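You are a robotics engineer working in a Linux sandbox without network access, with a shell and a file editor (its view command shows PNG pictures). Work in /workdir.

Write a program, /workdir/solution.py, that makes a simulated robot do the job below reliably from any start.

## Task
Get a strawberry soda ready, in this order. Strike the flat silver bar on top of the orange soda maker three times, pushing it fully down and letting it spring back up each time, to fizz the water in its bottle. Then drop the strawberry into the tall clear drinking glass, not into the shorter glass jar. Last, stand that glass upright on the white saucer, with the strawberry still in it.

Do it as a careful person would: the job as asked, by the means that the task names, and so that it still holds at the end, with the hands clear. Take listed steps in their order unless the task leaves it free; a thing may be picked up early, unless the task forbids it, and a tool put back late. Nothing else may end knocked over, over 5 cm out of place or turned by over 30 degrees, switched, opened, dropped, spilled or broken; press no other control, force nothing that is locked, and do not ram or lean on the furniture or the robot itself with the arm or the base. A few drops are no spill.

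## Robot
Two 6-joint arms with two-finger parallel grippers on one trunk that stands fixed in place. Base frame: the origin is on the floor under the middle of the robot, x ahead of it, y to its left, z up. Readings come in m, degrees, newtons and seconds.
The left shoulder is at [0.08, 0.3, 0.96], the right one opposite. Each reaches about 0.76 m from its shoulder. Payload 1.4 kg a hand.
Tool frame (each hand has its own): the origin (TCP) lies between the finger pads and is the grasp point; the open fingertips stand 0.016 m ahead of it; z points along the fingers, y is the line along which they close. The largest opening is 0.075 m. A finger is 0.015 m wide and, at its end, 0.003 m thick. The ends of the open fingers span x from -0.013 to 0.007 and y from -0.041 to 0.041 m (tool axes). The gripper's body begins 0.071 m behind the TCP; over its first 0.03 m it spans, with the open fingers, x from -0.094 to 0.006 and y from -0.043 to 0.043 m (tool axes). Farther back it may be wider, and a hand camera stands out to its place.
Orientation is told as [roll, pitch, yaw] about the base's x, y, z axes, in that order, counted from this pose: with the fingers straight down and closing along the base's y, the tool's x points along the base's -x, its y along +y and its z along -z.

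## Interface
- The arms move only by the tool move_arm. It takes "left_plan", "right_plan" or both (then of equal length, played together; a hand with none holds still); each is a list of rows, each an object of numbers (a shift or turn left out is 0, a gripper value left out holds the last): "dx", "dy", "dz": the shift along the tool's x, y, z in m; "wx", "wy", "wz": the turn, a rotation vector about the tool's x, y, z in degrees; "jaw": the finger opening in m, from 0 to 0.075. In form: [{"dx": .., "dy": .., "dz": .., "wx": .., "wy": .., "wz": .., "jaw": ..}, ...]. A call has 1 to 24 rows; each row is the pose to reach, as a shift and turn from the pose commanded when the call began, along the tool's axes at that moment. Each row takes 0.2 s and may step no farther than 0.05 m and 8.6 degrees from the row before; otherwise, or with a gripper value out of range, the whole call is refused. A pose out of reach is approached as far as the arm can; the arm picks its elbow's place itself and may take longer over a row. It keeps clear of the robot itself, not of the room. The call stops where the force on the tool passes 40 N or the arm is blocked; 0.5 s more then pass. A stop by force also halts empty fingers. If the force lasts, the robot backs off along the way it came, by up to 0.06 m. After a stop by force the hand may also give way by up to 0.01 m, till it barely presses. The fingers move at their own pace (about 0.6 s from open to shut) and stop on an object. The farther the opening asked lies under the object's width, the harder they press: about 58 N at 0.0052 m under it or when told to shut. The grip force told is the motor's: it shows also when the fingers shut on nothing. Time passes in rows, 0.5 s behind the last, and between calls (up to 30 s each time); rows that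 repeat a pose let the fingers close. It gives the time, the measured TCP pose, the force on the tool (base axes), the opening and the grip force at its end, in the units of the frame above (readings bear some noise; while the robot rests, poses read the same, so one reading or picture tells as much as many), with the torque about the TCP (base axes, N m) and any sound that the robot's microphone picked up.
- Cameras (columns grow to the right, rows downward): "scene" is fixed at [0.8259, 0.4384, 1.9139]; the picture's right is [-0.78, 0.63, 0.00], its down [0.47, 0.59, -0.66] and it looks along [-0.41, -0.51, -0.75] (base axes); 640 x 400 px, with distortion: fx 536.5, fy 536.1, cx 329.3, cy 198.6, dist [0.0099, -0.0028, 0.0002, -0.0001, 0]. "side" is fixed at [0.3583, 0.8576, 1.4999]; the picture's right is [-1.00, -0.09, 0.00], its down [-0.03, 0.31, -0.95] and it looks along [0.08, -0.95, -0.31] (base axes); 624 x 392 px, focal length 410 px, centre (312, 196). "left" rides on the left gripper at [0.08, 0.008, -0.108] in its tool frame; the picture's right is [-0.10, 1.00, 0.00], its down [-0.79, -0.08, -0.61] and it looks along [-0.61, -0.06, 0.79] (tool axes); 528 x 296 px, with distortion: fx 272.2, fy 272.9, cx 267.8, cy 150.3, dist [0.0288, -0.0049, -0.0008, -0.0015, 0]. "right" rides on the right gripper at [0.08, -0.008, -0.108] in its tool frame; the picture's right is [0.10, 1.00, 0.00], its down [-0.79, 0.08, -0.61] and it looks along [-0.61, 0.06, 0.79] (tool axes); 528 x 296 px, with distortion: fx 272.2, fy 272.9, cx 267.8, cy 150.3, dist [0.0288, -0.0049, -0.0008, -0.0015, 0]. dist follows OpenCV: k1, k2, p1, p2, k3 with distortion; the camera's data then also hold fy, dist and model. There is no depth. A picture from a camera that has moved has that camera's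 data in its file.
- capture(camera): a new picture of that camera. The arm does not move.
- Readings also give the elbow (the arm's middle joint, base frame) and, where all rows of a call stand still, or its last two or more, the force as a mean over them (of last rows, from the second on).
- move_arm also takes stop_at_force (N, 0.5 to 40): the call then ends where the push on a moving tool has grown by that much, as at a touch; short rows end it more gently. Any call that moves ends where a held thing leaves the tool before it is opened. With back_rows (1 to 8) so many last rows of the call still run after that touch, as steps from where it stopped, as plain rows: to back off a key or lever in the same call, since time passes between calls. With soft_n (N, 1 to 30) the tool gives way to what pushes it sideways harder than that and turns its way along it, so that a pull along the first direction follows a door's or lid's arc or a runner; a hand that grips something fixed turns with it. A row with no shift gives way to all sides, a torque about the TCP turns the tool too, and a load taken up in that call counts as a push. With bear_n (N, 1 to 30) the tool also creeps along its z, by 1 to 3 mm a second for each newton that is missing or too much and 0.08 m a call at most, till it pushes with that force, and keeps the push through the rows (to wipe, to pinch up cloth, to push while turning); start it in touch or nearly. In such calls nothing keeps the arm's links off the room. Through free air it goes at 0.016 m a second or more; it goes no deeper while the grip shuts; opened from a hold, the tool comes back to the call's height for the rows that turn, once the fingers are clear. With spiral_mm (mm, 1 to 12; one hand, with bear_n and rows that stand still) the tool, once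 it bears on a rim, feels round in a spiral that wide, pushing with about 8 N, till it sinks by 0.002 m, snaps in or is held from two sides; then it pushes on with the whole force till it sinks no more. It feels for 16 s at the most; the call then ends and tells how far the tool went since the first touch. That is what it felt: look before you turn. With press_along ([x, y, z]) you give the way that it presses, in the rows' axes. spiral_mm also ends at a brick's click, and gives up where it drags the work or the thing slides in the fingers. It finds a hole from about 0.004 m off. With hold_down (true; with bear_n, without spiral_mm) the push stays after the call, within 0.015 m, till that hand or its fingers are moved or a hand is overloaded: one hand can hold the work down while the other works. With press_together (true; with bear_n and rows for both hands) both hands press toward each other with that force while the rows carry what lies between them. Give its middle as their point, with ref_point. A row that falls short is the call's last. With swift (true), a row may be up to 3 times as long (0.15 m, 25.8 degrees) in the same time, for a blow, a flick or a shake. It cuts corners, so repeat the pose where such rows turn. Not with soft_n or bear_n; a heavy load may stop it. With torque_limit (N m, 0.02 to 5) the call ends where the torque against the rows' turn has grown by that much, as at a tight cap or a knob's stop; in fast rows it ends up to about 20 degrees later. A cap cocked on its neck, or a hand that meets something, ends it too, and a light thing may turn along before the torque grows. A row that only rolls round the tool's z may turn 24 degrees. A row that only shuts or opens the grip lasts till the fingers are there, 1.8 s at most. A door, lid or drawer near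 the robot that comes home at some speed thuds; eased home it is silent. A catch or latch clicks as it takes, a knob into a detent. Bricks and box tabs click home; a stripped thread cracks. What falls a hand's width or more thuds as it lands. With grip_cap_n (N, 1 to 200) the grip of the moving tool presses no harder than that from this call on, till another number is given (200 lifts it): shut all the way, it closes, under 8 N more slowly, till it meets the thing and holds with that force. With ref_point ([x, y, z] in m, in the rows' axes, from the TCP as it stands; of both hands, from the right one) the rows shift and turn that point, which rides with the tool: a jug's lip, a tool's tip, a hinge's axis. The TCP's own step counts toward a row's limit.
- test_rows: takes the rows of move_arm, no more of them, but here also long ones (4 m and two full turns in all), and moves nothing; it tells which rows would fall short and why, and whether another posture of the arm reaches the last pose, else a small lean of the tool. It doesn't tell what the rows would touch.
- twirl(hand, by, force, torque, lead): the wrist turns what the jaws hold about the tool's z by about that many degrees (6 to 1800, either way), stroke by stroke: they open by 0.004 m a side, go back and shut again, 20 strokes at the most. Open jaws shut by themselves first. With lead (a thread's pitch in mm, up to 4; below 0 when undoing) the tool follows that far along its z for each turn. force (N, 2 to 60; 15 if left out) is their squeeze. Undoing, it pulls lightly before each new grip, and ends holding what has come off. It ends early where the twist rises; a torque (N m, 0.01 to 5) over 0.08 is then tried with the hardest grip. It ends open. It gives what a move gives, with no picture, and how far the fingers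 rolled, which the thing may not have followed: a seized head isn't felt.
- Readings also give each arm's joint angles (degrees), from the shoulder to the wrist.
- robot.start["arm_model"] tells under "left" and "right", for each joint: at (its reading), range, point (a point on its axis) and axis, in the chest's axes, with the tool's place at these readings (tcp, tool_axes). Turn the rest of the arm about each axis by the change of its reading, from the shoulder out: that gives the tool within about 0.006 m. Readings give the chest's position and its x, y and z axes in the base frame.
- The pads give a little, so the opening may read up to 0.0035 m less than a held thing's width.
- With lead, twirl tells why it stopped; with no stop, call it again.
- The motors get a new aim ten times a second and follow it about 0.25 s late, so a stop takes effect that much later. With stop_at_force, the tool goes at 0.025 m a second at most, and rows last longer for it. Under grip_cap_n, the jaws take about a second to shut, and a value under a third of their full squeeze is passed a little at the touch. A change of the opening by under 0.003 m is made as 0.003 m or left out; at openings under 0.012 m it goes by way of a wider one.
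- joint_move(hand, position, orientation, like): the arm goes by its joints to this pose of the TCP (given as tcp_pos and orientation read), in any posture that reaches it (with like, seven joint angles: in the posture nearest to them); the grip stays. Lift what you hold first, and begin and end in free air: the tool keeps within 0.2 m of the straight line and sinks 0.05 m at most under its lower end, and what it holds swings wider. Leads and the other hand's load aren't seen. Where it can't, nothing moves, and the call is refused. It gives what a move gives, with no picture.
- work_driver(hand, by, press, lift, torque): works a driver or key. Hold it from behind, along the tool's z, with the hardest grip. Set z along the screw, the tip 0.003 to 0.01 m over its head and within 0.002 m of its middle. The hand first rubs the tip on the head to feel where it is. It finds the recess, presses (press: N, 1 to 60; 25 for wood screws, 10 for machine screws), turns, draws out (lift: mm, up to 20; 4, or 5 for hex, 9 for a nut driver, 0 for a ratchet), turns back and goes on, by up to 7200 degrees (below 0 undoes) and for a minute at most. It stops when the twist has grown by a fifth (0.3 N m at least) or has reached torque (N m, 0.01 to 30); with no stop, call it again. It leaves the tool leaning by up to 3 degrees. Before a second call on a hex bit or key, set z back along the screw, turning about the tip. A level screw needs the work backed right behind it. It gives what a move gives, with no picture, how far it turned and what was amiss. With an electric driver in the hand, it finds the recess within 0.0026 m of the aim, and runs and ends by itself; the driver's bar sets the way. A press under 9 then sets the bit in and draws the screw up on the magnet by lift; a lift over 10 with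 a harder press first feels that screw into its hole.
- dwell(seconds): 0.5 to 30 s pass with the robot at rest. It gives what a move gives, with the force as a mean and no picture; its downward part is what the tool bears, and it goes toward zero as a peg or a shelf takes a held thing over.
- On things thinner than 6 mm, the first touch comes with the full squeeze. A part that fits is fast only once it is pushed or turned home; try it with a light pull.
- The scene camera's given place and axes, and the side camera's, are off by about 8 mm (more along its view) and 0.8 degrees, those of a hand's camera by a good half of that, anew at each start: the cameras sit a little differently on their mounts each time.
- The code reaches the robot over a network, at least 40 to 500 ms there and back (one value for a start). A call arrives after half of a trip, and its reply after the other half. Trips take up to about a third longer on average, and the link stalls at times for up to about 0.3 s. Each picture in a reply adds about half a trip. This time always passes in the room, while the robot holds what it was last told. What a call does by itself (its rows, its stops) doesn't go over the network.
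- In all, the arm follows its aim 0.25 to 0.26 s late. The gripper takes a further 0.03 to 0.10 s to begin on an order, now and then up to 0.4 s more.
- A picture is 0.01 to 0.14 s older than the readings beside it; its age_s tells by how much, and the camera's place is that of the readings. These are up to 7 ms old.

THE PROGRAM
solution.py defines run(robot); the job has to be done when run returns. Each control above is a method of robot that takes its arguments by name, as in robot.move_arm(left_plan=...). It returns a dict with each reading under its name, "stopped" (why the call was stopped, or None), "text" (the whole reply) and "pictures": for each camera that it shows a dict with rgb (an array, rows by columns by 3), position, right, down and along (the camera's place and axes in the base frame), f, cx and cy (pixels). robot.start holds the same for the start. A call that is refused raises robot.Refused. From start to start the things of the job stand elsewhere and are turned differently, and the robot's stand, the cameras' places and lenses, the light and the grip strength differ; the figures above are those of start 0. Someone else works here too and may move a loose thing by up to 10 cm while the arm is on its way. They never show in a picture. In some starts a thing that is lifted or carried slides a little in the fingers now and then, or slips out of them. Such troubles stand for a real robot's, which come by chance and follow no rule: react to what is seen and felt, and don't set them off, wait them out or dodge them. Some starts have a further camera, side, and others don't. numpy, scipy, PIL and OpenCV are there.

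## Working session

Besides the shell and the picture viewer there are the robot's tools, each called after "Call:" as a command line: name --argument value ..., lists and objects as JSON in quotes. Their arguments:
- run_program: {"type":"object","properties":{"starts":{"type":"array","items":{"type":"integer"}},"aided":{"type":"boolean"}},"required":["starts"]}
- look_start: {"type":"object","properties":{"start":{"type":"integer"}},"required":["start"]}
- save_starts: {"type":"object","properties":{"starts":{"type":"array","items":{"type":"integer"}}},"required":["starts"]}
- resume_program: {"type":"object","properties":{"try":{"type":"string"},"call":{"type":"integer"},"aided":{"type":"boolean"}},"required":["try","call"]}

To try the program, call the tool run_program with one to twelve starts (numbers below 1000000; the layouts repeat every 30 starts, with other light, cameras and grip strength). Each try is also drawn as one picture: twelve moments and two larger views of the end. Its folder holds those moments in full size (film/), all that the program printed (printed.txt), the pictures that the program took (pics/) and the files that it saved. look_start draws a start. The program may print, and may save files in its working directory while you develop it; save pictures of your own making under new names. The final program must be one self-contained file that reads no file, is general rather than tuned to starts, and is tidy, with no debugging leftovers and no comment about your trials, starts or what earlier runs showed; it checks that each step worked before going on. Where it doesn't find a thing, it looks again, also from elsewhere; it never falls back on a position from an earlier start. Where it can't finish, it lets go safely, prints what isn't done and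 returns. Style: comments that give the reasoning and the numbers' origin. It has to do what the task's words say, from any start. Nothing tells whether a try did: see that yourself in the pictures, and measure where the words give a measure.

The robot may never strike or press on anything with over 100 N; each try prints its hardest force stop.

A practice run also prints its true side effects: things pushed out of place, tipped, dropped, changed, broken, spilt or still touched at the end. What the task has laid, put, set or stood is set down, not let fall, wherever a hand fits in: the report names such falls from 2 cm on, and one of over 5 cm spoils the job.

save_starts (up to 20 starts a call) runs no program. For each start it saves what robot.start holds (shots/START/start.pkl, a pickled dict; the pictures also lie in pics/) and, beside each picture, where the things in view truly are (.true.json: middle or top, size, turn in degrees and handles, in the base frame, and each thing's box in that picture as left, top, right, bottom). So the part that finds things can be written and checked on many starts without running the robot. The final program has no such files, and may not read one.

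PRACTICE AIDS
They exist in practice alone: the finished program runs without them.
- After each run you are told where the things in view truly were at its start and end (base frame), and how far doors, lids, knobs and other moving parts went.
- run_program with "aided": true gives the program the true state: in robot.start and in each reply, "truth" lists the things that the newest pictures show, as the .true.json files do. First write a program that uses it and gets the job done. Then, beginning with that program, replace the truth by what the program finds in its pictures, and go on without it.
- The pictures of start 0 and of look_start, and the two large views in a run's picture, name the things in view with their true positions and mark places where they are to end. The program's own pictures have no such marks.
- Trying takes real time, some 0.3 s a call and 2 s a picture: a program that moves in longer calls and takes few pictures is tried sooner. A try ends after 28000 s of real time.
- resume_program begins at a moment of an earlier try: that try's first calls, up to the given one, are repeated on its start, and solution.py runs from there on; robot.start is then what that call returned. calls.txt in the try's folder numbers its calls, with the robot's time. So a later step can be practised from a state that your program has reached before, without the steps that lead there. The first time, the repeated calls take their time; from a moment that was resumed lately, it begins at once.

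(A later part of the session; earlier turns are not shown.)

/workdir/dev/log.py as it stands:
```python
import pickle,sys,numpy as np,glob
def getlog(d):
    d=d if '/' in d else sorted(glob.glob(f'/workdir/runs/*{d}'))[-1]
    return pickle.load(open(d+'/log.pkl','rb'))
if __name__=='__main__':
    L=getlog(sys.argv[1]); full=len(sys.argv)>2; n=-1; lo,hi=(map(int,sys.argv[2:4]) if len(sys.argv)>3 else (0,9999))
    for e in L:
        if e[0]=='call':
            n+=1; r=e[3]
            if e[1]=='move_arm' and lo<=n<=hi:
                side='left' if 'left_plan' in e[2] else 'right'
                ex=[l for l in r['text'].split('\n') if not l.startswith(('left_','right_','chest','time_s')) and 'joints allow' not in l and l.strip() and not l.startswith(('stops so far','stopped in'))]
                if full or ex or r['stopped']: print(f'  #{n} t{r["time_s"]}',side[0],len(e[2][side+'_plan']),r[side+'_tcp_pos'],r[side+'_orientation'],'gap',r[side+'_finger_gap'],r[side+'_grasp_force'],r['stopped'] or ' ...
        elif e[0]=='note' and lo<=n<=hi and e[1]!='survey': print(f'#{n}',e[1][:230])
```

Call:
run_program --starts '[15,19,20,21,22,23,24,25,26,27]' --aided true

```text
start 15: the program ran to its end; ended at 158 s after 72 calls; force stops 0; side effects: none; picture: runs/012_start15/film.png
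truly, at the start (base frame, m): soda maker lever middle [0.716, 0.02, 1.245], turned to -0.0 degrees (shut 0.0, open 8.0); strawberry middle [0.367, 0.075, 0.905], turned -79.0 degrees; water glass middle [0.509, -0.048, 0.945], turned 10.0 degrees; saucer middle [0.431, 0.209, 0.902], turned 35.0 degrees; scrub brush middle [0.46, 0.44, 0.925], turned 90.0 degrees; spoon drawer middle [0.551, -0.335, 0.748], slid to 0.0 (shut 0.0, open 0.359); utensil drawer middle [0.55, 0.25, 0.748], slid to 0.0 (shut 0.0, open 0.359); yogurt jar middle [0.53, 0.58, 0.933], turned -90.0 degrees; water filter tap middle [0.68, 0.267, 1.068], turned to -0.0 degrees (shut 0.0, open 90.0); filtered water jug middle [0.715, 0.3, 0.964], turned -90.0 degrees; gravity water filter middle [0.73, 0.3, 0.989], turned -90.0 degrees; wrap drawer middle [0.545, 0.25, 0.518], slid to 0.0 (shut 0.0, open 0.359); ice maker button middle [0.626, -0.46, 1.15], slid to -0.0 (shut 0.0, open 0.004)
truly, at the end (base frame, m): soda maker lever middle [0.716, 0.02, 1.245], turned to -0.0 degrees (shut 0.0, open 8.0); strawberry middle [0.367, 0.075, 0.905], turned -79.0 degrees; water glass middle [0.509, -0.048, 0.945], turned 10.0 degrees; saucer middle [0.431, 0.209, 0.902], turned 35.0 degrees; scrub brush middle [0.46, 0.44, 0.925], turned 90.0 degrees; yogurt jar middle [0.53, 0.58, 0.933], turned -90.0 degrees; ice maker button middle [0.626, -0.46, 1.15], slid to -0.0 (shut 0.0, open 0.004); berry bowl middle [0.48, -0.7, 0.916], turned 90.0 degrees; yogurt maker button middle [0.638, 0.53, 0.934], slid to -0.0 (shut 0.0, open 0.004); ice maker water jug middle [0.659, -0.456, 0.995], turned -90.0 degrees; yogurt starter cup middle [0.5, 0.74, 0.92], turned 90.0 degrees
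truly, parts that move: soda maker lever turns from 0 (shut) to 8 (open) degrees: -0 at the start, -0 to -0 on the way, -0 at the end; spoon drawer slides from 0 (shut) to 359 (open) mm: 0 at the start, 0 to 0 on the way, 0 at the end; utensil drawer slides from 0 (shut) to 359 (open) mm: 0 at the start, 0 to 0 on the way, 0 at the end; water filter tap turns from 0 (shut) to 90 (open) degrees: -0 at the start, -0 to -0 on the way, -0 at the end; wrap drawer slides from 0 (shut) to 359 (open) mm: 0 at the start, 0 to 0 on the way, 0 at the end; ice maker button slides from 0 (shut) to 4 (open) mm: -0 at the start, -0 to -0 on the way, -0 at the end; soda maker seal slides from 0 (shut) to 8 (open) mm: -0 at the start, -0 to -0 on the way, -0 at the end; yogurt maker button slides from 0 (shut) to 4 (open) mm: -0 at the start, -0 to -0 on the way, -0 at the end
Not done: find the things; strike the bar three times; drop the strawberry into the glass; stand the glass on the saucer (the glass is nowhere to be seen).
cpu 69

start 19: the program ran to its end; ended at 397 s after 225 calls; force stops 0; side effects: none; picture: runs/012_start19/film.png
truly, at the start (base frame, m): soda maker lever middle [0.716, 0.02, 1.245], turned to -0.0 degrees (shut 0.0, open 8.0); strawberry middle [0.451, -0.078, 0.905], turned -75.0 degrees; water glass middle [0.393, -0.178, 0.945], turned 9.0 degrees; saucer middle [0.434, 0.175, 0.902], turned 28.0 degrees; scrub brush middle [0.46, 0.44, 0.925], turned 90.0 degrees; spoon drawer middle [0.551, -0.335, 0.748], slid to 0.0 (shut 0.0, open 0.359); utensil drawer middle [0.55, 0.25, 0.748], slid to 0.0 (shut 0.0, open 0.359); yogurt jar middle [0.53, 0.58, 0.933], turned -90.0 degrees; ice bin middle [0.66, -0.344,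 0.965], turned -90.0 degrees; ice maker water jug middle [0.659, -0.456, 0.995], turned -90.0 degrees; yogurt maker button middle [0.638, 0.53, 0.934], slid to -0.0 (shut 0.0, open 0.004); filtered water jug middle [0.715, 0.3, 0.964], turned -90.0 degrees; gravity water filter middle [0.73, 0.3, 0.989], turned -90.0 degrees; berry bowl middle [0.48, -0.7, 0.916], turned 90.0 degrees; wrap drawer middle [0.545, 0.25, 0.518], slid to 0.0 (shut 0.0, open 0.359); ice maker button middle [0.626, -0.46, 1.15], slid to -0.0 (shut 0.0, open 0.004)
truly, at the end (base frame, m): soda maker lever middle [0.716, 0.02, 1.245], turned to -0.0 degrees (shut 0.0, open 8.0); strawberry middle [0.428, 0.298, 0.905], turned -46.0 degrees; water glass middle [0.393, -0.178, 0.945], turned 9.0 degrees; saucer middle [0.438, 0.176, 0.902], turned 28.0 degrees; scrub brush middle [0.46, 0.44, 0.925], turned 90.0 degrees; yogurt jar middle [0.53, 0.58, 0.933], turned -90.0 degrees; ice maker button middle [0.626, -0.46, 1.15], slid to -0.0 (shut 0.0, open 0.004); berry bowl middle [0.48, -0.7, 0.916], turned 90.0 degrees; ice maker water jug middle [0.659, -0.456, 0.995], turned -90.0 degrees; yogurt maker button middle [0.638, 0.53, 0.934], slid to -0.0 (shut 0.0, open 0.004); yogurt starter cup middle [0.5, 0.74, 0.92], turned 90.0 degrees; ice bin middle [0.66, -0.344, 0.965], turned -90.0 degrees
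truly, parts that move: soda maker lever turns from 0 (shut) to 8 (open) degrees: -0 at the start, -0 to 7.3 on the way, -0 at the end; spoon drawer slides from 0 (shut) to 359 (open) mm: 0 at the start, 0 to 0 on the way, 0 at the end; utensil drawer slides from 0 (shut) to 359 (open) mm: 0 at the start, 0 to 0 on the way, 0 at the end; yogurt maker button slides from 0 (shut) to 4 (open) mm: -0 at the start, -0 to -0 on the way, -0 at the end; wrap drawer slides from 0 (shut) to 359 (open) mm: 0 at the start, 0 to 0 on the way, 0 at the end; ice maker button slides from 0 (shut) to 4 (open) mm: -0 at the start, -0 to -0 on the way, -0 at the end; water filter tap turns from 0 (shut) to 90 (open) degrees: -0 at the start, -0 to -0 on the way, -0 at the end; soda maker seal slides from 0 (shut) to 8 (open) mm: -0 at the start, -0 to 6.8 on the way, -0 at the end
Not done: drop the strawberry into the glass; stand the glass on the saucer (the glass is nowhere to be seen).
cpu 86

start 20: the program ran to its end; ended at 225 s after 137 calls; force stops 0; side effects: none; picture: runs/012_start20/film.png
truly, at the start (base frame, m): soda maker lever middle [0.666, -0.03, 1.245], turned to -0.0 degrees (shut 0.0, open 8.0); strawberry middle [0.437, -0.009, 0.905], turned 101.0 degrees; water glass middle [0.431, -0.117, 0.945], turned 21.0 degrees; saucer middle [0.397, 0.204, 0.902], turned 101.0 degrees; scrub brush middle [0.41, 0.39, 0.925], turned 90.0 degrees; yogurt jar middle [0.48, 0.53, 0.933], turned -90.0 degrees; yogurt maker button middle [0.588, 0.48, 0.934], slid to -0.0 (shut 0.0, open 0.004); utensil drawer middle [0.5, 0.2, 0.748], slid to 0.0 (shut 0.0, open 0.359); berry bowl middle [0.43, -0.75, 0.916], turned 90.0 degrees; filtered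 water jug middle [0.665, 0.25, 0.964], turned -90.0 degrees; ice maker water jug middle [0.609, -0.506, 0.995], turned -90.0 degrees; gravity water filter middle [0.68, 0.25, 0.989], turned -90.0 degrees; water filter crock middle [0.68, 0.25, 1.143], turned -90.0 degrees; spoon drawer middle [0.501, -0.385, 0.748], slid to 0.0 (shut 0.0, open 0.359); ice bin middle [0.61, -0.394, 0.965], turned -90.0 degrees; yogurt starter cup middle [0.45, 0.69, 0.92], turned 90.0 degrees
truly, at the end (base frame, m): soda maker lever middle [0.666, -0.03, 1.245], turned to -0.0 degrees (shut 0.0, open 8.0); strawberry middle [0.404, 0.211, 0.92], turned 128.0 degrees; water glass middle [0.394, 0.2, 0.95], turned 53.0 degrees; saucer middle [0.397, 0.204, 0.902], turned 101.0 degrees; scrub brush middle [0.41, 0.39, 0.925], turned 90.0 degrees; yogurt jar middle [0.48, 0.53, 0.933], turned -90.0 degrees; yogurt starter cup middle [0.45, 0.69, 0.92], turned 90.0 degrees; yogurt maker button middle [0.588, 0.48, 0.934], slid to -0.0 (shut 0.0, open 0.004); ice maker water jug middle [0.609, -0.506, 0.995], turned -90.0 degrees; ice bin middle [0.61, -0.394, 0.965], turned -90.0 degrees; berry bowl middle [0.43, -0.75, 0.916], turned 90.0 degrees; spoon drawer middle [0.501, -0.385, 0.748], slid to 0.0 (shut 0.0, open 0.359); yogurt maker lid middle [0.677, 0.53, 1.025], turned to -0.0 degrees (shut 0.0, open 100.0)
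truly, parts that move: soda maker lever turns from 0 (shut) to 8 (open) degrees: -0 at the start, -0 to 7.3 on the way, -0 at the end; yogurt maker button slides from 0 (shut) to 4 (open) mm: -0 at the start, -0 to -0 on the way, -0 at the end; utensil drawer slides from 0 (shut) to 359 (open) mm: 0 at the start, 0 to 0 on the way, 0 at the end; spoon drawer slides from 0 (shut) to 359 (open) mm: 0 at the start, 0 to 0 on the way, 0 at the end; yogurt maker lid turns from 0 (shut) to 100 (open) degrees: -0 at the start, -0 to -0 on the way, -0 at the end; soda maker seal slides from 0 (shut) to 8 (open) mm: -0 at the start, -0 to 6.8 on the way, -0 at the end; ice maker button slides from 0 (shut) to 4 (open) mm: -0 at the start, -0 to -0 on the way, -0 at the end; water filter tap turns from 0 (shut) to 90 (open) degrees: -0 at the start, -0 to -0 on the way, -0 at the end
cpu 46

start 21: the program ran to its end; ended at 292 s after 157 calls; force stops 0; side effects: none; picture: runs/012_start21/film.png
truly, at the start (base frame, m): soda maker lever middle [0.766, 0.17, 1.245], turned to -0.0 degrees (shut 0.0, open 8.0); strawberry middle [0.499, 0.22, 0.905], turned 73.0 degrees; water glass middle [0.545, 0.001, 0.945], turned -116.0 degrees; saucer middle [0.508, 0.378, 0.902], turned -122.0 degrees; berry bowl middle [0.53, -0.55, 0.916], turned 90.0 degrees; utensil drawer middle [0.6, 0.4, 0.748], slid to 0.0 (shut 0.0, open 0.359); spoon drawer middle [0.601, -0.185, 0.748], slid to 0.0 (shut 0.0, open 0.359); scrub brush middle [0.51, 0.59, 0.925], turned 90.0 degrees; ice maker water jug middle [0.709, -0.306, 0.995], turned -90.0 degrees; ice bin middle [0.71, -0.194, 0.965], turned -90.0 degrees
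truly, at the end (base frame, m): soda maker lever middle [0.765, 0.17, 1.245], turned to -0.0 degrees (shut 0.0, open 8.0); strawberry middle [0.503, 0.376, 0.919], turned 102.0 degrees; water glass middle [0.513, 0.378, 0.95], turned -63.0 degrees; saucer middle [0.508, 0.378, 0.902], turned -123.0 degrees; scrub brush middle [0.51, 0.59, 0.925], turned 90.0 degrees; berry bowl middle [0.53, -0.55, 0.916], turned 90.0 degrees; ice maker button middle [0.676, -0.31, 1.15], slid to -0.0 (shut 0.0, open 0.004)
truly, parts that move: soda maker lever turns from 0 (shut) to 8 (open) degrees: -0 at the start, -0 to 7.3 on the way, -0 at the end; utensil drawer slides from 0 (shut) to 359 (open) mm: 0 at the start, 0 to 0 on the way, 0 at the end; spoon drawer slides from 0 (shut) to 359 (open) mm: 0 at the start, 0 to 0 on the way, 0 at the end; soda maker seal slides from 0 (shut) to 8 (open) mm: -0 at the start, -0 to 6.8 on the way, -0 at the end; ice maker button slides from 0 (shut) to 4 (open) mm: -0 at the start, -0 to -0 on the way, -0 at the end; water filter tap turns from 0 (shut) to 90 (open) degrees: -0 at the start, -0 to -0 on the way, -0 at the end; yogurt maker button slides from 0 (shut) to 4 (open) mm: -0 at the start, -0 to -0 on the way, -0 at the end; yogurt maker lid turns from 0 (shut) to 100 (open) degrees: -0 at the start, -0 to -0 on the way, -0 at the end
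cpu 46

start 22: the program ran to its end; ended at 322 s after 246 calls; force stops 0; side effects: saucer was pushed out of place; picture: runs/012_start22/film.png
truly, at the start (base frame, m): soda maker lever middle [0.716, 0.02, 1.245], turned to -0.0 degrees (shut 0.0, open 8.0); strawberry middle [0.5, -0.026, 0.905], turned -40.0 degrees; water glass middle [0.388, -0.132, 0.945], turned 135.0 degrees; saucer middle [0.518, 0.106, 0.902], turned -1.0 degrees; scrub brush middle [0.46, 0.44, 0.925], turned 90.0 degrees; utensil drawer middle [0.55, 0.25, 0.748], slid to 0.0 (shut 0.0, open 0.359); spoon drawer middle [0.551, -0.335, 0.748], slid to 0.0 (shut 0.0, open 0.359); yogurt jar middle [0.53, 0.58, 0.933], turned -90.0 degrees; ice bin middle [0.66, -0.344, 0.965], turned -90.0 degrees; ice maker water jug middle [0.659, -0.456, 0.995], turned -90.0 degrees; yogurt maker button middle [0.638, 0.53, 0.934], slid to -0.0 (shut 0.0, open 0.004); filtered water jug middle [0.715, 0.3, 0.964], turned -90.0 degrees; gravity water filter middle [0.73, 0.3, 0.989], turned -90.0 degrees; berry bowl middle [0.48, -0.7, 0.916], turned 90.0 degrees; wrap drawer middle [0.545, 0.25, 0.518], slid to 0.0 (shut 0.0, open 0.359)
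truly, at the end (base frame, m): soda maker lever middle [0.716, 0.02, 1.245], turned to -0.0 degrees (shut 0.0, open 8.0); strawberry middle [0.545, 0.182, 0.92], turned -20.0 degrees; water glass middle [0.535, 0.171, 0.95], turned 177.0 degrees; saucer middle [0.531, 0.17, 0.902], turned 45.0 degrees; scrub brush middle [0.46, 0.44, 0.925], turned 90.0 degrees; yogurt jar middle [0.53, 0.58, 0.933], turned -90.0 degrees; berry bowl middle [0.48, -0.7, 0.916], turned 90.0 degrees; yogurt maker button middle [0.638, 0.53, 0.934], slid to -0.0 (shut 0.0, open 0.004); ice maker water jug middle [0.659, -0.456, 0.995], turned -90.0 degrees; yogurt starter cup middle [0.5, 0.74, 0.92], turned 90.0 degrees
truly, parts that move: soda maker lever turns from 0 (shut) to 8 (open) degrees: -0 at the start, -0 to 7.3 on the way, -0 at the end; utensil drawer slides from 0 (shut) to 359 (open) mm: 0 at the start, 0 to 0 on the way, 0 at the end; spoon drawer slides from 0 (shut) to 359 (open) mm: 0 at the start, 0 to 0 on the way, 0 at the end; yogurt maker button slides from 0 (shut) to 4 (open) mm: -0 at the start, -0 to -0 on the way, -0 at the end; wrap drawer slides from 0 (shut) to 359 (open) mm: 0 at the start, 0 to 0 on the way, 0 at the end; water filter tap turns from 0 (shut) to 90 (open) degrees: -0 at the start, -0 to -0 on the way, -0 at the end; soda maker seal slides from 0 (shut) to 8 (open) mm: -0 at the start, -0 to 6.8 on the way, -0 at the end; ice maker button slides from 0 (shut) to 4 (open) mm: -0 at the start, -0 to -0 on the way, -0 at the end
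cpu 58

start 23: the program ran to its end; ended at 260 s after 156 calls; force stops 0; side effects: none; picture: runs/012_start23/film.png
truly, at the start (base frame, m): soda maker lever middle [0.716, 0.02, 1.245], turned to -0.0 degrees (shut 0.0, open 8.0); strawberry middle [0.433, -0.004, 0.905], turned 148.0 degrees; water glass middle [0.419, -0.114, 0.945], turned -138.0 degrees; saucer middle [0.486, 0.28, 0.902], turned 180.0 degrees; scrub brush middle [0.46, 0.44, 0.925], turned 90.0 degrees; spoon drawer middle [0.551, -0.335, 0.748], slid to 0.0 (shut 0.0, open 0.359); utensil drawer middle [0.55, 0.25, 0.748], slid to 0.0 (shut 0.0, open 0.359); ice bin middle [0.66, -0.344, 0.965], turned -90.0 degrees; ice maker water jug middle [0.659, -0.456, 0.995], turned -90.0 degrees; filtered water jug middle [0.715, 0.3, 0.964], turned -90.0 degrees; gravity water filter middle [0.73, 0.3, 0.989], turned -90.0 degrees; berry bowl middle [0.48, -0.7, 0.916], turned 90.0 degrees; wrap drawer middle [0.545, 0.25, 0.518], slid to 0.0 (shut 0.0, open 0.359)
truly, at the end (base frame, m): soda maker lever middle [0.716, 0.019, 1.245], turned to -0.0 degrees (shut 0.0, open 8.0); strawberry middle [0.487, 0.28, 0.919], turned -177.0 degrees; water glass middle [0.486, 0.277, 0.95], turned -92.0 degrees; saucer middle [0.486, 0.28, 0.902], turned 180.0 degrees; scrub brush middle [0.46, 0.44, 0.925], turned 90.0 degrees; yogurt jar middle [0.53, 0.58, 0.933], turned -90.0 degrees; berry bowl middle [0.48, -0.7, 0.916], turned 90.0 degrees; yogurt maker button middle [0.638, 0.53, 0.934], slid to -0.0 (shut 0.0, open 0.004); ice maker water jug middle [0.659, -0.456, 0.995], turned -90.0 degrees; ice bin middle [0.66, -0.344, 0.965], turned -90.0 degrees
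truly, parts that move: soda maker lever turns from 0 (shut) to 8 (open) degrees: -0 at the start, -0 to 7.3 on the way, -0 at the end; spoon drawer slides from 0 (shut) to 359 (open) mm: 0 at the start, 0 to 0 on the way, 0 at the end; utensil drawer slides from 0 (shut) to 359 (open) mm: 0 at the start, 0 to 0 on the way, 0 at the end; wrap drawer slides from 0 (shut) to 359 (open) mm: 0 at the start, 0 to 0 on the way, 0 at the end; water filter tap turns from 0 (shut) to 90 (open) degrees: -0 at the start, -0 to -0 on the way, -0 at the end; yogurt maker button slides from 0 (shut) to 4 (open) mm: -0 at the start, -0 to -0 on the way, -0 at the end; soda maker seal slides from 0 (shut) to 8 (open) mm: -0 at the start, -0 to 6.8 on the way, -0 at the end; ice maker button slides from 0 (shut) to 4 (open) mm: -0 at the start, -0 to -0 on the way, -0 at the end
cpu 45

start 24: the program ran to its end; ended at 159 s after 72 calls; force stops 0; side effects: none; picture: runs/012_start24/film.png
truly, at the start (base frame, m): soda maker lever middle [0.716, 0.22, 1.245], turned to -0.0 degrees (shut 0.0, open 8.0); strawberry middle [0.467, 0.26, 0.905], turned 102.0 degrees; water glass middle [0.409, 0.087, 0.945], turned 73.0 degrees; saucer middle [0.516, 0.443, 0.902], turned -34.0 degrees; berry bowl middle [0.48, -0.5, 0.916], turned 90.0 degrees; utensil drawer middle [0.55, 0.45, 0.748], slid to 0.0 (shut 0.0, open 0.359); spoon drawer middle [0.551, -0.135, 0.748], slid to 0.0 (shut 0.0, open 0.359); ice maker water jug middle [0.659, -0.256, 0.995], turned -90.0 degrees; scrub brush middle [0.46, 0.64, 0.925], turned 90.0 degrees; soda maker bottle middle [0.68, 0.22, 1.012], turned -90.0 degrees; ice bin middle [0.66, -0.144, 0.965], turned -90.0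 degrees; water filter tap middle [0.68, 0.467, 1.068], turned to -0.0 degrees (shut 0.0, open 90.0)
truly, at the end (base frame, m): soda maker lever middle [0.716, 0.22, 1.245], turned to -0.0 degrees (shut 0.0, open 8.0); strawberry middle [0.467, 0.26, 0.905], turned 102.0 degrees; water glass middle [0.409, 0.087, 0.945], turned 73.0 degrees; saucer middle [0.516, 0.443, 0.902], turned -34.0 degrees; berry bowl middle [0.48, -0.5, 0.916], turned 90.0 degrees; scrub brush middle [0.46, 0.64, 0.925], turned 90.0 degrees; water filter tap middle [0.68, 0.467, 1.068], turned to -0.0 degrees (shut 0.0, open 90.0); brown egg middle [0.505, -0.731, 0.922], turned 90.0 degrees; blender speed dial middle [0.657, -0.58, 0.975], turned to 0.0 degrees (shut 0.0, open 120.0)
truly, parts that move: soda maker lever turns from 0 (shut) to 8 (open) degrees: -0 at the start, -0 to -0 on the way, -0 at the end; utensil drawer slides from 0 (shut) to 359 (open) mm: 0 at the start, 0 to 0 on the way, 0 at the end; spoon drawer slides from 0 (shut) to 359 (open) mm: 0 at the start, 0 to 0 on the way, 0 at the end; water filter tap turns from 0 (shut) to 90 (open) degrees: -0 at the start, -0 to -0 on the way, -0 at the end; soda maker seal slides from 0 (shut) to 8 (open) mm: -0 at the start, -0 to -0 on the way, -0 at the end; blender speed dial turns from 0 (shut) to 120 (open) degrees: 0 at the start, 0 to 0 on the way, 0 at the end; ice maker button slides from 0 (shut) to 4 (open) mm: -0 at the start, -0 to -0 on the way, -0 at the end; yogurt maker button slides from 0 (shut) to 4 (open) mm: -0 at the start, -0 to -0 on the way, -0 at the end
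Not done: find the things; strike the bar three times; drop the strawberry into the glass; stand the glass on the saucer (the glass is nowhere to be seen).
cpu 67

start 25: the program ran to its end; ended at 232 s after 148 calls; force stops 0; side effects: none; picture: runs/012_start25/film.png
truly, at the start (base frame, m): soda maker lever middle [0.766, 0.17, 1.245], turned to -0.0 degrees (shut 0.0, open 8.0); strawberry middle [0.552, 0.246, 0.905], turned -150.0 degrees; water glass middle [0.469, 0.112, 0.945], turned -172.0 degrees; saucer middle [0.583, 0.383, 0.902], turned 3.0 degrees; berry bowl middle [0.53, -0.55, 0.916], turned 90.0 degrees; spoon drawer middle [0.601, -0.185, 0.748], slid to 0.0 (shut 0.0, open 0.359); utensil drawer middle [0.6, 0.4, 0.748], slid to 0.0 (shut 0.0, open 0.359); scrub brush middle [0.51, 0.59, 0.925], turned 90.0 degrees; ice maker water jug middle [0.709, -0.306, 0.995], turned -90.0 degrees; ice bin middle [0.71, -0.194, 0.965], turned -90.0 degrees
truly, at the end (base frame, m): soda maker lever middle [0.766, 0.17, 1.245], turned to -0.0 degrees (shut 0.0, open 8.0); strawberry middle [0.587, 0.372, 0.921], turned -125.0 degrees; water glass middle [0.574, 0.379, 0.95], turned -142.0 degrees; saucer middle [0.583, 0.383, 0.902], turned 3.0 degrees; berry bowl middle [0.53, -0.55, 0.916], turned 90.0 degrees; scrub brush middle [0.51, 0.59, 0.925], turned 90.0 degrees; ice maker button middle [0.676, -0.31, 1.15], slid to -0.0 (shut 0.0, open 0.004)
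truly, parts that move: soda maker lever turns from 0 (shut) to 8 (open) degrees: -0 at the start, -0 to 1.4 on the way, -0 at the end; spoon drawer slides from 0 (shut) to 359 (open) mm: 0 at the start, 0 to 0 on the way, 0 at the end; utensil drawer slides from 0 (shut) to 359 (open) mm: 0 at the start, 0 to 0 on the way, 0 at the end; water filter tap turns from 0 (shut) to 90 (open) degrees: -0 at the start, -0 to -0 on the way, -0 at the end; soda maker seal slides from 0 (shut) to 8 (open) mm: -0 at the start, -0 to 1.3 on the way, -0 at the end; ice maker button slides from 0 (shut) to 4 (open) mm: -0 at the start, -0 to -0 on the way, -0 at the end; yogurt maker button slides from 0 (shut) to 4 (open) mm: -0 at the start, -0 to -0 on the way, -0 at the end; wrap drawer slides from 0 (shut) to 359 (open) mm: 0 at the start, 0 to 0 on the way, 0 at the end
cpu 45

start 26: the program ran to its end; ended at 284 s after 177 calls; force stops 0; side effects: none; picture: runs/012_start26/film.png
truly, at the start (base frame, m): soda maker lever middle [0.716, 0.02, 1.245], turned to -0.0 degrees (shut 0.0, open 8.0); strawberry middle [0.441, 0.008, 0.905], turned 3.0 degrees; water glass middle [0.436, -0.24, 0.945], turned -96.0 degrees; saucer middle [0.498, 0.148, 0.902], turned 105.0 degrees; scrub brush middle [0.46, 0.44, 0.925], turned 90.0 degrees; spoon drawer middle [0.551, -0.335, 0.748], slid to 0.0 (shut 0.0, open 0.359); utensil drawer middle [0.55, 0.25, 0.748], slid to 0.0 (shut 0.0, open 0.359); yogurt jar middle [0.53, 0.58, 0.933], turned -90.0 degrees; ice bin middle [0.66, -0.344, 0.965], turned -90.0 degrees; ice maker water jug middle [0.659, -0.456, 0.995], turned -90.0 degrees; yogurt maker button middle [0.638, 0.53, 0.934], slid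 to -0.0 (shut 0.0, open 0.004); filtered water jug middle [0.715, 0.3, 0.964], turned -90.0 degrees; gravity water filter middle [0.73, 0.3, 0.989], turned -90.0 degrees; wrap drawer middle [0.545, 0.25, 0.518], slid to 0.0 (shut 0.0, open 0.359)
truly, at the end (base frame, m): soda maker lever middle [0.716, 0.018, 1.245], turned to -0.0 degrees (shut 0.0, open 8.0); strawberry middle [0.511, 0.161, 0.92], turned 0.0 degrees; water glass middle [0.499, 0.155, 0.95], turned -62.0 degrees; saucer middle [0.498, 0.148, 0.902], turned 105.0 degrees; scrub brush middle [0.46, 0.44, 0.925], turned 90.0 degrees; yogurt jar middle [0.53, 0.58, 0.933], turned -90.0 degrees; ice maker button middle [0.626, -0.46, 1.15], slid to -0.0 (shut 0.0, open 0.004); berry bowl middle [0.48, -0.7, 0.916], turned 90.0 degrees; ice maker water jug middle [0.659, -0.456, 0.995], turned -90.0 degrees; yogurt maker button middle [0.638, 0.53, 0.934], slid to -0.0 (shut 0.0, open 0.004); yogurt starter cup middle [0.5, 0.74, 0.92], turned 90.0 degrees; ice bin middle [0.66, -0.344, 0.965], turned -90.0 degrees
truly, parts that move: soda maker lever turns from 0 (shut) to 8 (open) degrees: -0 at the start, -0 to 7.3 on the way, -0 at the end; spoon drawer slides from 0 (shut) to 359 (open) mm: 0 at the start, 0 to 0 on the way, 0 at the end; utensil drawer slides from 0 (shut) to 359 (open) mm: 0 at the start, 0 to 0 on the way, 0 at the end; yogurt maker button slides from 0 (shut) to 4 (open) mm: -0 at the start, -0 to -0 on the way, -0 at the end; wrap drawer slides from 0 (shut) to 359 (open) mm: 0 at the start, 0 to 0 on the way, 0 at the end; ice maker button slides from 0 (shut) to 4 (open) mm: -0 at the start, -0 to -0 on the way, -0 at the end; water filter tap turns from 0 (shut) to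 90 (open) degrees: -0 at the start, -0 to -0 on the way, -0 at the end; soda maker seal slides from 0 (shut) to 8 (open) mm: -0 at the start, -0 to 6.8 on the way, -0 at the end
Not done: stand the glass on the saucer (0.0751 is not a number from 0 to 0.075).
cpu 63

start 27: the program ran to its end; ended at 203 s after 143 calls; force stops 0; side effects: none; picture: runs/012_start27/film.png
truly, at the start (base frame, m): soda maker lever middle [0.716, -0.08, 1.245], turned to -0.0 degrees (shut 0.0, open 8.0); strawberry middle [0.435, -0.03, 0.905], turned -165.0 degrees; water glass middle [0.537, -0.28, 0.945], turned -164.0 degrees; saucer middle [0.521, 0.153, 0.902], turned -146.0 degrees; scrub brush middle [0.46, 0.34, 0.925], turned 90.0 degrees; yogurt jar middle [0.53, 0.48, 0.933], turned -90.0 degrees; spoon drawer middle [0.551, -0.435, 0.748], slid to 0.0 (shut 0.0, open 0.359); utensil drawer middle [0.55, 0.15, 0.748], slid to 0.0 (shut 0.0, open 0.359); yogurt maker button middle [0.638, 0.43, 0.934], slid to -0.0 (shut 0.0, open 0.004); yogurt starter cup middle [0.5, 0.64, 0.92], turned 90.0 degrees; ice bin middle [0.66, -0.444, 0.965], turned -90.0 degrees; filtered water jug middle [0.715, 0.2, 0.964], turned -90.0 degrees; gravity water filter middle [0.73, 0.2, 0.989], turned -90.0 degrees; soda maker bottle middle [0.68, -0.08, 1.012], turned -90.0 degrees; yogurt maker middle [0.715, 0.48, 0.955], turned -90.0 degrees
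truly, at the end (base frame, m): soda maker lever middle [0.716, -0.08, 1.245], turned to -0.0 degrees (shut 0.0, open 8.0); strawberry middle [0.515, 0.154, 0.915], turned 116.0 degrees; water glass middle [0.518, 0.16, 0.95], turned -114.0 degrees; saucer middle [0.521, 0.153, 0.902], turned -146.0 degrees; scrub brush middle [0.46, 0.34, 0.925], turned 90.0 degrees; yogurt jar middle [0.53, 0.48, 0.933], turned -90.0 degrees; yogurt starter cup middle [0.5, 0.64, 0.92], turned 90.0 degrees; ice maker button middle [0.626, -0.56, 1.15], slid to -0.0 (shut 0.0, open 0.004); yogurt maker button middle [0.638, 0.43, 0.934], slid to -0.0 (shut 0.0, open 0.004); ice bin middle [0.66, -0.444, 0.965], turned -90.0 degrees; ice maker water jug middle [0.659, -0.556, 0.995], turned -90.0 degrees
truly, parts that move: soda maker lever turns from 0 (shut) to 8 (open) degrees: -0 at the start, -0 to 7.3 on the way, -0 at the end; spoon drawer slides from 0 (shut) to 359 (open) mm: 0 at the start, 0 to 0 on the way, 0 at the end; utensil drawer slides from 0 (shut) to 359 (open) mm: 0 at the start, 0 to 0 on the way, 0 at the end; yogurt maker button slides from 0 (shut) to 4 (open) mm: -0 at the start, -0 to -0 on the way, -0 at the end; ice maker button slides from 0 (shut) to 4 (open) mm: -0 at the start, -0 to -0 on the way, -0 at the end; soda maker seal slides from 0 (shut) to 8 (open) mm: -0 at the start, -0 to 6.8 on the way, -0 at the end; water filter tap turns from 0 (shut) to 90 (open) degrees: -0 at the start, -0 to -0 on the way, -0 at the end; yogurt maker lid turns from 0 (shut) to 100 (open) degrees: -0 at the start, -0 to -0 on the way, -0 at the end
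cpu 47
```

```bash
cd /workdir/dev && python3 summ.py 012 | cut -c1-420; python3 log.py 012_start25 38 68 | cut -c1-190
```

```text
012_start15 72 calls; lever  | final [78, -257, 43] nudged [] 
     Not done: find the things; strike the bar three times; drop the strawberry into the glass; stand the glass on the saucer (the glass is nowhere to be seen). cpu 69
012_start19 225 calls; lever 7.1 7.3 6.7 7.3 7.2 7.3 | final [-44, -354, 43] nudged [] 
    #151 STOP the arm was blocked (hand on something outside); #151 SETBACK stopped in row 2 (right hand): the arm was; #158 STOP the arm was blocked (hand on something outside); #158 SETBACK stopped in row 2 (right hand): the arm was; #166 STOP the arm was blocked (hand on something outside); #166 SETBACK stopped in row 2 (right hand): the arm was; #174 STOP the arm was blocked (hand on something outside); #174 SETB
012_start20 137 calls; lever 7.2 7.3 6.6 7.3 6.5 7.3 | final [-3, -4, 48] nudged [] 
    #109 glass gap 0.0627; #133 on saucer? 0.0054 cpu 46
012_start21 157 calls; lever 7.2 7.3 7.2 7.3 6.9 7.3 | final [3, 1, 49] nudged [] 
    #129 glass gap 0.0653; #153 on saucer? 0.0108 cpu 46
012_start22 246 calls; lever 7.2 7.3 7.2 7.3 6.4 7.3 | final [4, 1, 48] nudged [] 
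    #123 glass gap 0.0669; #134 SETBACK the saucer isn't where it was; #174 glass gap 0.0668; #183 SETBACK the saucer isn't where it was; #219 glass gap 0.0666; #242 on saucer? 0.0130 cpu 58
012_start23 156 calls; lever 7.2 7.3 7.3 7.3 7.3 7.3 | final [-1, -3, 49] nudged [] 
    #125 glass gap 0.0679; #152 on saucer? 0.0067 cpu 45
012_start24 72 calls; lever  | final [-107, -356, 43] nudged [] 
     Not done: find the things; strike the bar three times; drop the strawberry into the glass; stand the glass on the saucer (the glass is nowhere to be seen). cpu 67
012_start25 148 calls; lever 1.4 0.7 0.7 | final [-10, -4, 49] nudged [] 
    #49 STOP the arm was blocked (hand on something outside); #54 STOP the arm was blocked (hand on something outside); #58 STOP the arm was blocked (hand on something outside); #121 glass gap 0.0650; #144 on saucer? 0.0020 cpu 45
012_start26 176 calls; lever 1.3 7.3 1.1 7.3 6.8 | final [1, 7, 48] nudged [] 
    #52 STOP the arm was blocked (hand on something outside); #55 STOP the arm was blocked (hand on something outside); #111 glass gap 0.0650; #173 SETBACK the glass isn't where it was Not done: stand the glass on the saucer (0.0751 is not a number from 0 to 0.075). cpu 63
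012_start27 143 calls; lever 7.2 7.3 7.3 7.3 7.3 7.3 | final [-4, 6, 49] nudged [] 
    #115 glass gap 0.0627; #139 on saucer? 0.0089 cpu 47
#38 soda maker [[[0.7760, 0.1580, 0.8490], 0.7500, 1.0000]] true [0.766, 0.17, 1.245]
  #39 t85.6 l 6 [0.3128, 0.2708, 1.1117] [0.1, -25.5, -6.9] gap 0.075 0.0  
  #40 t86.6 l 1 [0.3056, 0.2415, 1.1102] [0.0, -25.1, -13.9] gap 0.075 0.1  
  #41 t88.7 l 6 [0.4475, 0.2066, 1.1692] [0.1, -49.5, -11.4] gap 0.075 0.0  
#42 soda maker [[[0.7690, 0.1610, 0.8490], 0.7300, 1.0000]] true [0.766, 0.17, 1.245]
  #43 t91.6 l 5 [0.6085, 0.1778, 1.2018] [-0.6, -68.9, -11.6] gap 0.05 0.0  
#44 soda maker [[[0.7760, 0.1790, 0.8620], 0.7600, 1.0000]] true [0.766, 0.17, 1.245]
#44 beyond 0.0120
  #45 t94.0 l 3 [0.642, 0.1824, 1.2556] [-24.9, -88.9, 12.6] gap 0.02 0.1  
  #46 t95.7 l 4 [0.6643, 0.1779, 1.2958] [-179.8, -69.2, 167.5] gap 0.02 0.0  
  #47 t97.4 l 4 [0.7186, 0.1662, 1.2554] [-179.8, -70.2, 167.4] gap 0.02 0.0  
  #48 t98.4 l 1 [0.7178, 0.1668, 1.2625] [-179.8, -69.6, 167.5] gap 0.02 0.1  
  #49 t100.1 l 2 [0.7073, 0.1689, 1.2468] [178.8, -66.2, 168.7] gap 0.02 0.0 stopped in row 2 (left hand): the arm was blocked (hand on something outside); the commanded pose is now the meas
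#49 strike 110.0000 0.0833 -0.0183 lever 1.4000
  #50 t101.3 l 1 [0.7248, 0.1653, 1.2697] [179.3, -73.3, 168.2] gap 0.02 0.0  
#50 up 0.0412 lever -0.0000
  #51 t102.5 l 1 [0.7201, 0.1663, 1.2535] [179.3, -73.7, 168.2] gap 0.02 0.3  
  #52 t103.5 l 1 [0.7197, 0.1667, 1.2547] [179.4, -74.5, 168.2] gap 0.02 0.0  
  #53 t104.8 l 1 [0.7167, 0.1678, 1.2642] [179.4, -74.4, 168.2] gap 0.02 0.1  
  #54 t106.5 l 2 [0.6877, 0.1708, 1.2374] [178.1, -68.0, 169.1] gap 0.02 0.1 stopped in row 2 (left hand): the arm was blocked (hand on something outside); the commanded pose is now the meas
#54 strike 110.0000 0.0739 -0.0089 lever 0.7000
  #55 t107.7 l 2 [0.7231, 0.1632, 1.2642] [178.7, -74.2, 168.6] gap 0.02 0.0  
#55 up 0.0357 lever -0.0000
  #56 t108.7 l 1 [0.7215, 0.1659, 1.257] [179.9, -74.3, 167.7] gap 0.02 0.0  
  #57 t109.8 l 1 [0.7184, 0.1673, 1.2606] [179.9, -74.1, 167.8] gap 0.02 0.1  
  #58 t111.4 l 2 [0.6924, 0.1713, 1.2392] [178.1, -68.1, 169.2] gap 0.02 0.0 stopped in row 2 (left hand): the arm was blocked (hand on something outside); the commanded pose is now the meas
#58 strike 110.0000 0.0757 -0.0107 lever 0.7000
  #59 t112.9 l 2 [0.7234, 0.1664, 1.2705] [179.6, -73.3, 168.1] gap 0.02 0.1  
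#59 up 0.0420 lever -0.0000
  #60 t114.5 l 4 [0.6554, 0.1808, 1.248] [-3.0, -85.8, -9.3] gap 0.02 0.0  
  #61 t117.8 l 12 [0.3033, 0.2518, 1.1179] [-0.1, -21.6, -11.1] gap 0.02 0.1  
  #62 t119.0 l 2 [0.2821, 0.1956, 1.1172] [-0.6, -21.4, -25.0] gap 0.02 0.0  
  #63 t120.9 l 5 [0.3802, 0.1472, 1.0575] [-0.9, -11.4, -24.5] gap 0.075 0.0  
#64 glass [[[0.4610, 0.1150, 0.8790], 0.7000, 1.0000], [[0.4610, 0.1150, 0.8780], 0.7000, 1.0000]] true [0.469, 0.112, 0.945]
  #65 t123.5 l 4 [0.4293, 0.2544, 1.0539] [0.0, -15.5, -6.7] gap 0.075 0.1  
#66 strawberry [[[0.5330, 0.2420, 0.8860], 0.7800, 1.0000]] true [0.552, 0.246, 0.905]
#66 berry plan left [-7.0096, 20.0000] -7.0096
  #67 t125.6 l 3 [0.5057, 0.244, 1.0509] [0.1, -20.8, -6.9] gap 0.05 0.0  
  #68 t127.2 l 4 [0.496, 0.2457, 0.9436] [0.2, -15.1, -6.9] gap 0.05 0.1  
```

```bash
cd /workdir/dev && python3 log.py 012_start15 | cut -c1-260 | head -8;  python3 log.py 012_start19 | cut -c1-180 | sed -n '17,60p'
```

```text
#26 leads {soda maker: [[0.7172, 0.0308, 0.89]], strawberry: [[0.3576, 0.072, 0.89]], glass: [[0.5114, -0.0138, 0.89], [0.7273, 0.3015, 0.89], [0.6791, -0.481, 0.89]], saucer: [[0.4069, 0.2033, 0.89], [0.704, -0.4003, 0.89], [0.738, 0
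#30 saucer [[[0.4260, 0.2040, 0.8880], 0.6100, 1.0000], [[0.4040, 0.2020, 0.9050], 0.2200, 1.0000]] true [0.431, 0.209, 0.902]
#32 strawberry [[[0.3620, 0.0710, 0.8900], 0.7900, 1.0000]] true [0.367, 0.075, 0.905]
#36 glass [] true [0.509, -0.048, 0.945]
#40 glass [[[0.7300, 0.2700, 0.9380], 0.2000, 1.0000]] true [0.509, -0.048, 0.945]
#44 glass [[[0.6980, -0.4320, 0.8900], 0.2500, 0.8900]] true [0.509, -0.048, 0.945]
#64 leads {soda maker: [[0.7292, 0.0246, 0.89], [0.9319, 0.0545, 0.89]], glass: [[0.5164, -0.0446, 0.89], [0.7353, 0.3152, 0.89]]}
#66 glass [[[0.4480, -0.0720, 0.9000], 0.0900, 0.8200], [[0.4250, -0.0780, 0.8900], 0.0900, 0.7100]] true [0.509, -0.048, 0.945]
  #62 t120.1 l 2 [0.6431, 0.0184, 1.2529] [179.6, -66.2, 154.1] gap 0.0201 0.4  ['heard: click']
#62 strike 115.0000 0.0574 0.0076 lever 7.2000
#63 deeper 0.0084 lever 7.3000
#64 up 0.0604 lever -0.0000
#69 glass [[[0.3970, -0.1880, 0.8960], 0.7300, 1.0000], [[0.3970, -0.1880, 0.8960], 0.7300, 1.0000]] true [0.393, -0.178, 0.945]
#73 strawberry [[[0.4610, -0.0560, 0.9030], 0.7700, 1.0000]] true [0.451, -0.078, 0.905]
#73 berry plan right [31.3516, 20.0000] 31.3516
#76 strawberry [[[0.4540, -0.0630, 0.9000], 0.7700, 1.0000]] true [0.451, -0.078, 0.905]
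#78 strawberry [[[0.4530, -0.0670, 0.9000], 0.7600, 1.0000]] true [0.451, -0.078, 0.905]
#85 strawberry gap 0.0246
#89 glass [[[0.4190, -0.1610, 0.8770], 0.4300, 0.7000], [[0.4130, -0.1660, 0.8940], 0.3900, 0.7000]] true [0.393, -0.178, 0.945]
#91 glass [[[0.4180, -0.1570, 0.9020], 0.2400, 0.8900], [[0.4190, -0.1550, 0.8700], 0.2500, 0.9000]] true [0.393, -0.178, 0.945]
#93 glass [[[0.2840, -0.1960, 0.8850], 0.1800, 0.8100], [[0.3040, -0.1730, 0.8840], 0.1400, 0.8500]] true [0.393, -0.178, 0.945]
#113 leads {glass: [[0.3927, -0.188, 0.89], [0.7462, 0.2594, 0.89]]}
#115 glass [] true [0.393, -0.178, 0.945]
#117 glass [[[0.6590, 0.3690, 0.9230], 0.1500, 0.9400], [[0.6950, 0.3660, 0.9210], 0.0800, 0.7000]] true [0.393, -0.178, 0.945]
#137 leads {glass: [[0.3876, -0.1961, 0.89], [0.565, -0.5119, 0.89], [0.665, -0.5479, 0.89]]}
#139 glass [] true [0.393, -0.178, 0.945]
#141 glass [[[0.6430, -0.4730, 0.8880], 0.1600, 0.6800], [[0.6330, -0.4100, 0.8980], 0.1400, 1.0000]] true [0.393, -0.178, 0.945]
#143 glass [[[0.6230, -0.4610, 0.9020], 0.1200, 0.8200]] true [0.393, -0.178, 0.945]
  #151 t288.5 r 2 [0.4157, 0.3, 0.9527] [-0.3, -67.8, 59.2] gap 0.0246 6.8 stopped in row 2 (right hand): the arm was blocked (hand on something outside); the commanded pose is now
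#151 SETBACK stopped in row 2 (right hand): the arm was blocked (hand on something outside); the commanded pose is now the measured one
  #158 t298.3 r 2 [0.4142, 0.3019, 0.9561] [0.8, -68.8, 59.1] gap 0.0246 6.2 stopped in row 2 (right hand): the arm was blocked (hand on something outside); the commanded pose is n
#158 SETBACK stopped in row 2 (right hand): the arm was blocked (hand on something outside); the commanded pose is now the measured one
  #166 t309.0 r 2 [0.4136, 0.301, 0.9507] [1.1, -67.2, 58.7] gap 0.0246 6.6 stopped in row 2 (right hand): the arm was blocked (hand on something outside); the commanded pose is no
#166 SETBACK stopped in row 2 (right hand): the arm was blocked (hand on something outside); the commanded pose is now the measured one
  #174 t320.2 r 2 [0.4126, 0.2989, 0.9459] [1.3, -65.6, 58.6] gap 0.0246 6.6 stopped in row 2 (right hand): the arm was blocked (hand on something outside); the commanded pose is n
#174 SETBACK stopped in row 2 (right hand): the arm was blocked (hand on something outside); the commanded pose is now the measured one
  #181 t330.1 r 2 [0.4142, 0.3011, 0.9543] [0.7, -68.3, 58.9] gap 0.0246 6.6 stopped in row 2 (right hand): the arm was blocked (hand on something outside); the commanded pose is n
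#181 SETBACK stopped in row 2 (right hand): the arm was blocked (hand on something outside); the commanded pose is now the measured one
  #189 t341.1 r 2 [0.4134, 0.2999, 0.9468] [1.1, -65.9, 58.8] gap 0.0246 6.2 stopped in row 2 (right hand): the arm was blocked (hand on something outside); the commanded pose is n
#189 SETBACK stopped in row 2 (right hand): the arm was blocked (hand on something outside); the commanded pose is now the measured one
  #197 t352.1 r 2 [0.4112, 0.2972, 0.9405] [1.2, -63.9, 58.8] gap 0.0246 6.5 stopped in row 2 (right hand): the arm was blocked (hand on something outside); the commanded pose is n
#197 SETBACK stopped in row 2 (right hand): the arm was blocked (hand on something outside); the commanded pose is now the measured one
  #204 t362.0 r 2 [0.4148, 0.3026, 0.9598] [0.6, -70.1, 59.1] gap 0.0246 6.2 stopped in row 2 (right hand): the arm was blocked (hand on something outside); the commanded pose is n
#204 SETBACK stopped in row 2 (right hand): the arm was blocked (hand on something outside); the commanded pose is now the measured one
  #212 t373.2 r 2 [0.4127, 0.2986, 0.9446] [0.8, -65.2, 59.0] gap 0.0246 6.5 stopped in row 2 (right hand): the arm was blocked (hand on something outside); the commanded pose is n
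#212 SETBACK stopped in row 2 (right hand): the arm was blocked (hand on something outside); the commanded pose is now the measured one
  #224 t393.5 r 14 [0.1729, -0.0745, 1.1764] [0.4, -34.8, 61.1] gap 0.0504 0.0  ['right hand out of reach, approached as far as the arm can: row 14 (row 14: joint 4 at its end (1 i
```

```bash
cd /workdir/dev && cat > t19.py <<'E'
import sys,re
from log import *
for run in sys.argv[1:]:
  n=-1; print(run); prev=None
  for e in getlog(run):
    if e[0]=='call':
        n+=1; r=e[3]
        if e[2].get('swift'):
            s='left' if 'left_plan' in e[2] else 'right'
            row=e[2][s+'_plan'][0]
            print(f' #{n}',prev[s+'_tcp_pos'],'->',r[s+'_tcp_pos'],r[s+'_orientation'][1],'F',r[s+'_force'],'dt',round(r['time_s']-prev['time_s'],1),'BLOCK' if r['stopped'] else '',[l for l in r['text'].split('\n') if 'click' in l or 'heard' in l],end=' ')
        if 'left_tcp_pos' in r: prev=r
    elif e[0]=='note' and e[1].startswith(('strike','deeper')): print(e[1])
E
python3 t19.py 012_start25 012_start26 012_start21 012_start20
```

```text
012_start25
 #49 [0.7178, 0.1668, 1.2625] -> [0.7073, 0.1689, 1.2468] -66.2 F [0.3, 0.1, 0.8] dt 1.7 BLOCK ['heard: click'] strike 110.0000 0.0833 -0.0183 lever 1.4000
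 #54 [0.7167, 0.1678, 1.2642] -> [0.6877, 0.1708, 1.2374] -68.0 F [-1.3, 0.9, -0.2] dt 1.7 BLOCK ['heard: click'] strike 110.0000 0.0739 -0.0089 lever 0.7000
 #58 [0.7184, 0.1673, 1.2606] -> [0.6924, 0.1713, 1.2392] -68.1 F [-1.0, 1.1, -0.1] dt 1.6 BLOCK ['heard: click'] strike 110.0000 0.0757 -0.0107 lever 0.7000
012_start26
 #52 [0.6781, 0.0115, 1.253] -> [0.6677, 0.0182, 1.2416] -66.8 F [0.4, -0.4, 0.1] dt 1.7 BLOCK ['heard: click'] strike 110.0000 0.0826 -0.0176 lever 1.3000
 #54 [0.682, 0.0117, 1.2608] -> [0.6607, 0.0206, 1.2396] -67.9 F [-12.7, 7.5, 3.4] dt 1.1  ['heard: click'] strike 110.0000 0.0806 -0.0156 lever 7.3000
 #55 [0.6607, 0.0206, 1.2396] -> [0.6658, 0.0194, 1.2405] -69.4 F [1.7, -0.9, 1.4] dt 1.4 BLOCK [] deeper -0.0165 lever 1.1000
 #58 [0.6775, 0.0127, 1.2583] -> [0.658, 0.0248, 1.2331] -69.7 F [-13.0, 6.8, 1.6] dt 1.1  ['heard: click'] strike 110.0000 0.0741 -0.0091 lever 7.3000
 #59 [0.658, 0.0248, 1.2331] -> [0.6613, 0.0217, 1.2199] -73.5 F [-9.9, 3.4, 1.0] dt 0.9  [] deeper 0.0041 lever 6.8000
012_start21
 #63 [0.7061, 0.1656, 1.2975] -> [0.6935, 0.1697, 1.2602] -66.9 F [2.9, 0.5, 5.7] dt 1.5  ['heard: click'] strike 115.0000 0.0577 0.0073 lever 7.2000
 #64 [0.6935, 0.1697, 1.2602] -> [0.6921, 0.1704, 1.2604] -65.0 F [5.2, -0.7, 7.4] dt 1.2  [] deeper 0.0071 lever 7.3000
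 #68 [0.7055, 0.1653, 1.2984] -> [0.6898, 0.1708, 1.2587] -66.7 F [2.7, -0.1, 7.3] dt 1.6  ['heard: click'] strike 115.0000 0.0562 0.0088 lever 7.2000
 #69 [0.6898, 0.1708, 1.2587] -> [0.6879, 0.171, 1.2587] -64.8 F [5.1, 0.4, 7.6] dt 1.2  [] deeper 0.0088 lever 7.3000
 #73 [0.7058, 0.1644, 1.2967] -> [0.6846, 0.1717, 1.2575] -67.0 F [2.4, -0.1, 5.7] dt 1.4  ['heard: click'] strike 115.0000 0.0550 0.0100 lever 6.9000
 #74 [0.6846, 0.1717, 1.2575] -> [0.684, 0.1719, 1.2562] -65.7 F [0.4, -0.2, 6.0] dt 1.3  [] deeper 0.0113 lever 7.3000
012_start20
 #44 [0.595, -0.0262, 1.3003] -> [0.5932, -0.0262, 1.2572] -80.8 F [2.7, 1.0, 7.5] dt 1.3  ['heard: click'] strike 100.0000 0.0548 0.0102 lever 7.2000
 #45 [0.5932, -0.0262, 1.2572] -> [0.5924, -0.0264, 1.2574] -79.1 F [1.2, 0.5, 5.7] dt 1.0  [] deeper 0.0100 lever 7.3000
 #49 [0.5955, -0.0254, 1.3009] -> [0.5847, -0.0306, 1.2576] -81.4 F [3.2, 1.9, 6.8] dt 1.2  ['heard: click'] strike 100.0000 0.0552 0.0098 lever 6.6000
 #50 [0.5847, -0.0306, 1.2576] -> [0.5839, -0.0302, 1.2562] -79.6 F [4.0, 2.0, 8.1] dt 1.0  [] deeper 0.0112 lever 7.3000
 #54 [0.5934, -0.0268, 1.3034] -> [0.5876, -0.0299, 1.2576] -81.5 F [-0.4, 0.0, 6.3] dt 1.2  ['heard: click'] strike 100.0000 0.0552 0.0098 lever 6.5000
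 #55 [0.5876, -0.0299, 1.2576] -> [0.5866, -0.0302, 1.2563] -79.7 F [3.3, 2.8, 8.2] dt 1.0  [] deeper 0.0111 lever 7.3000
```

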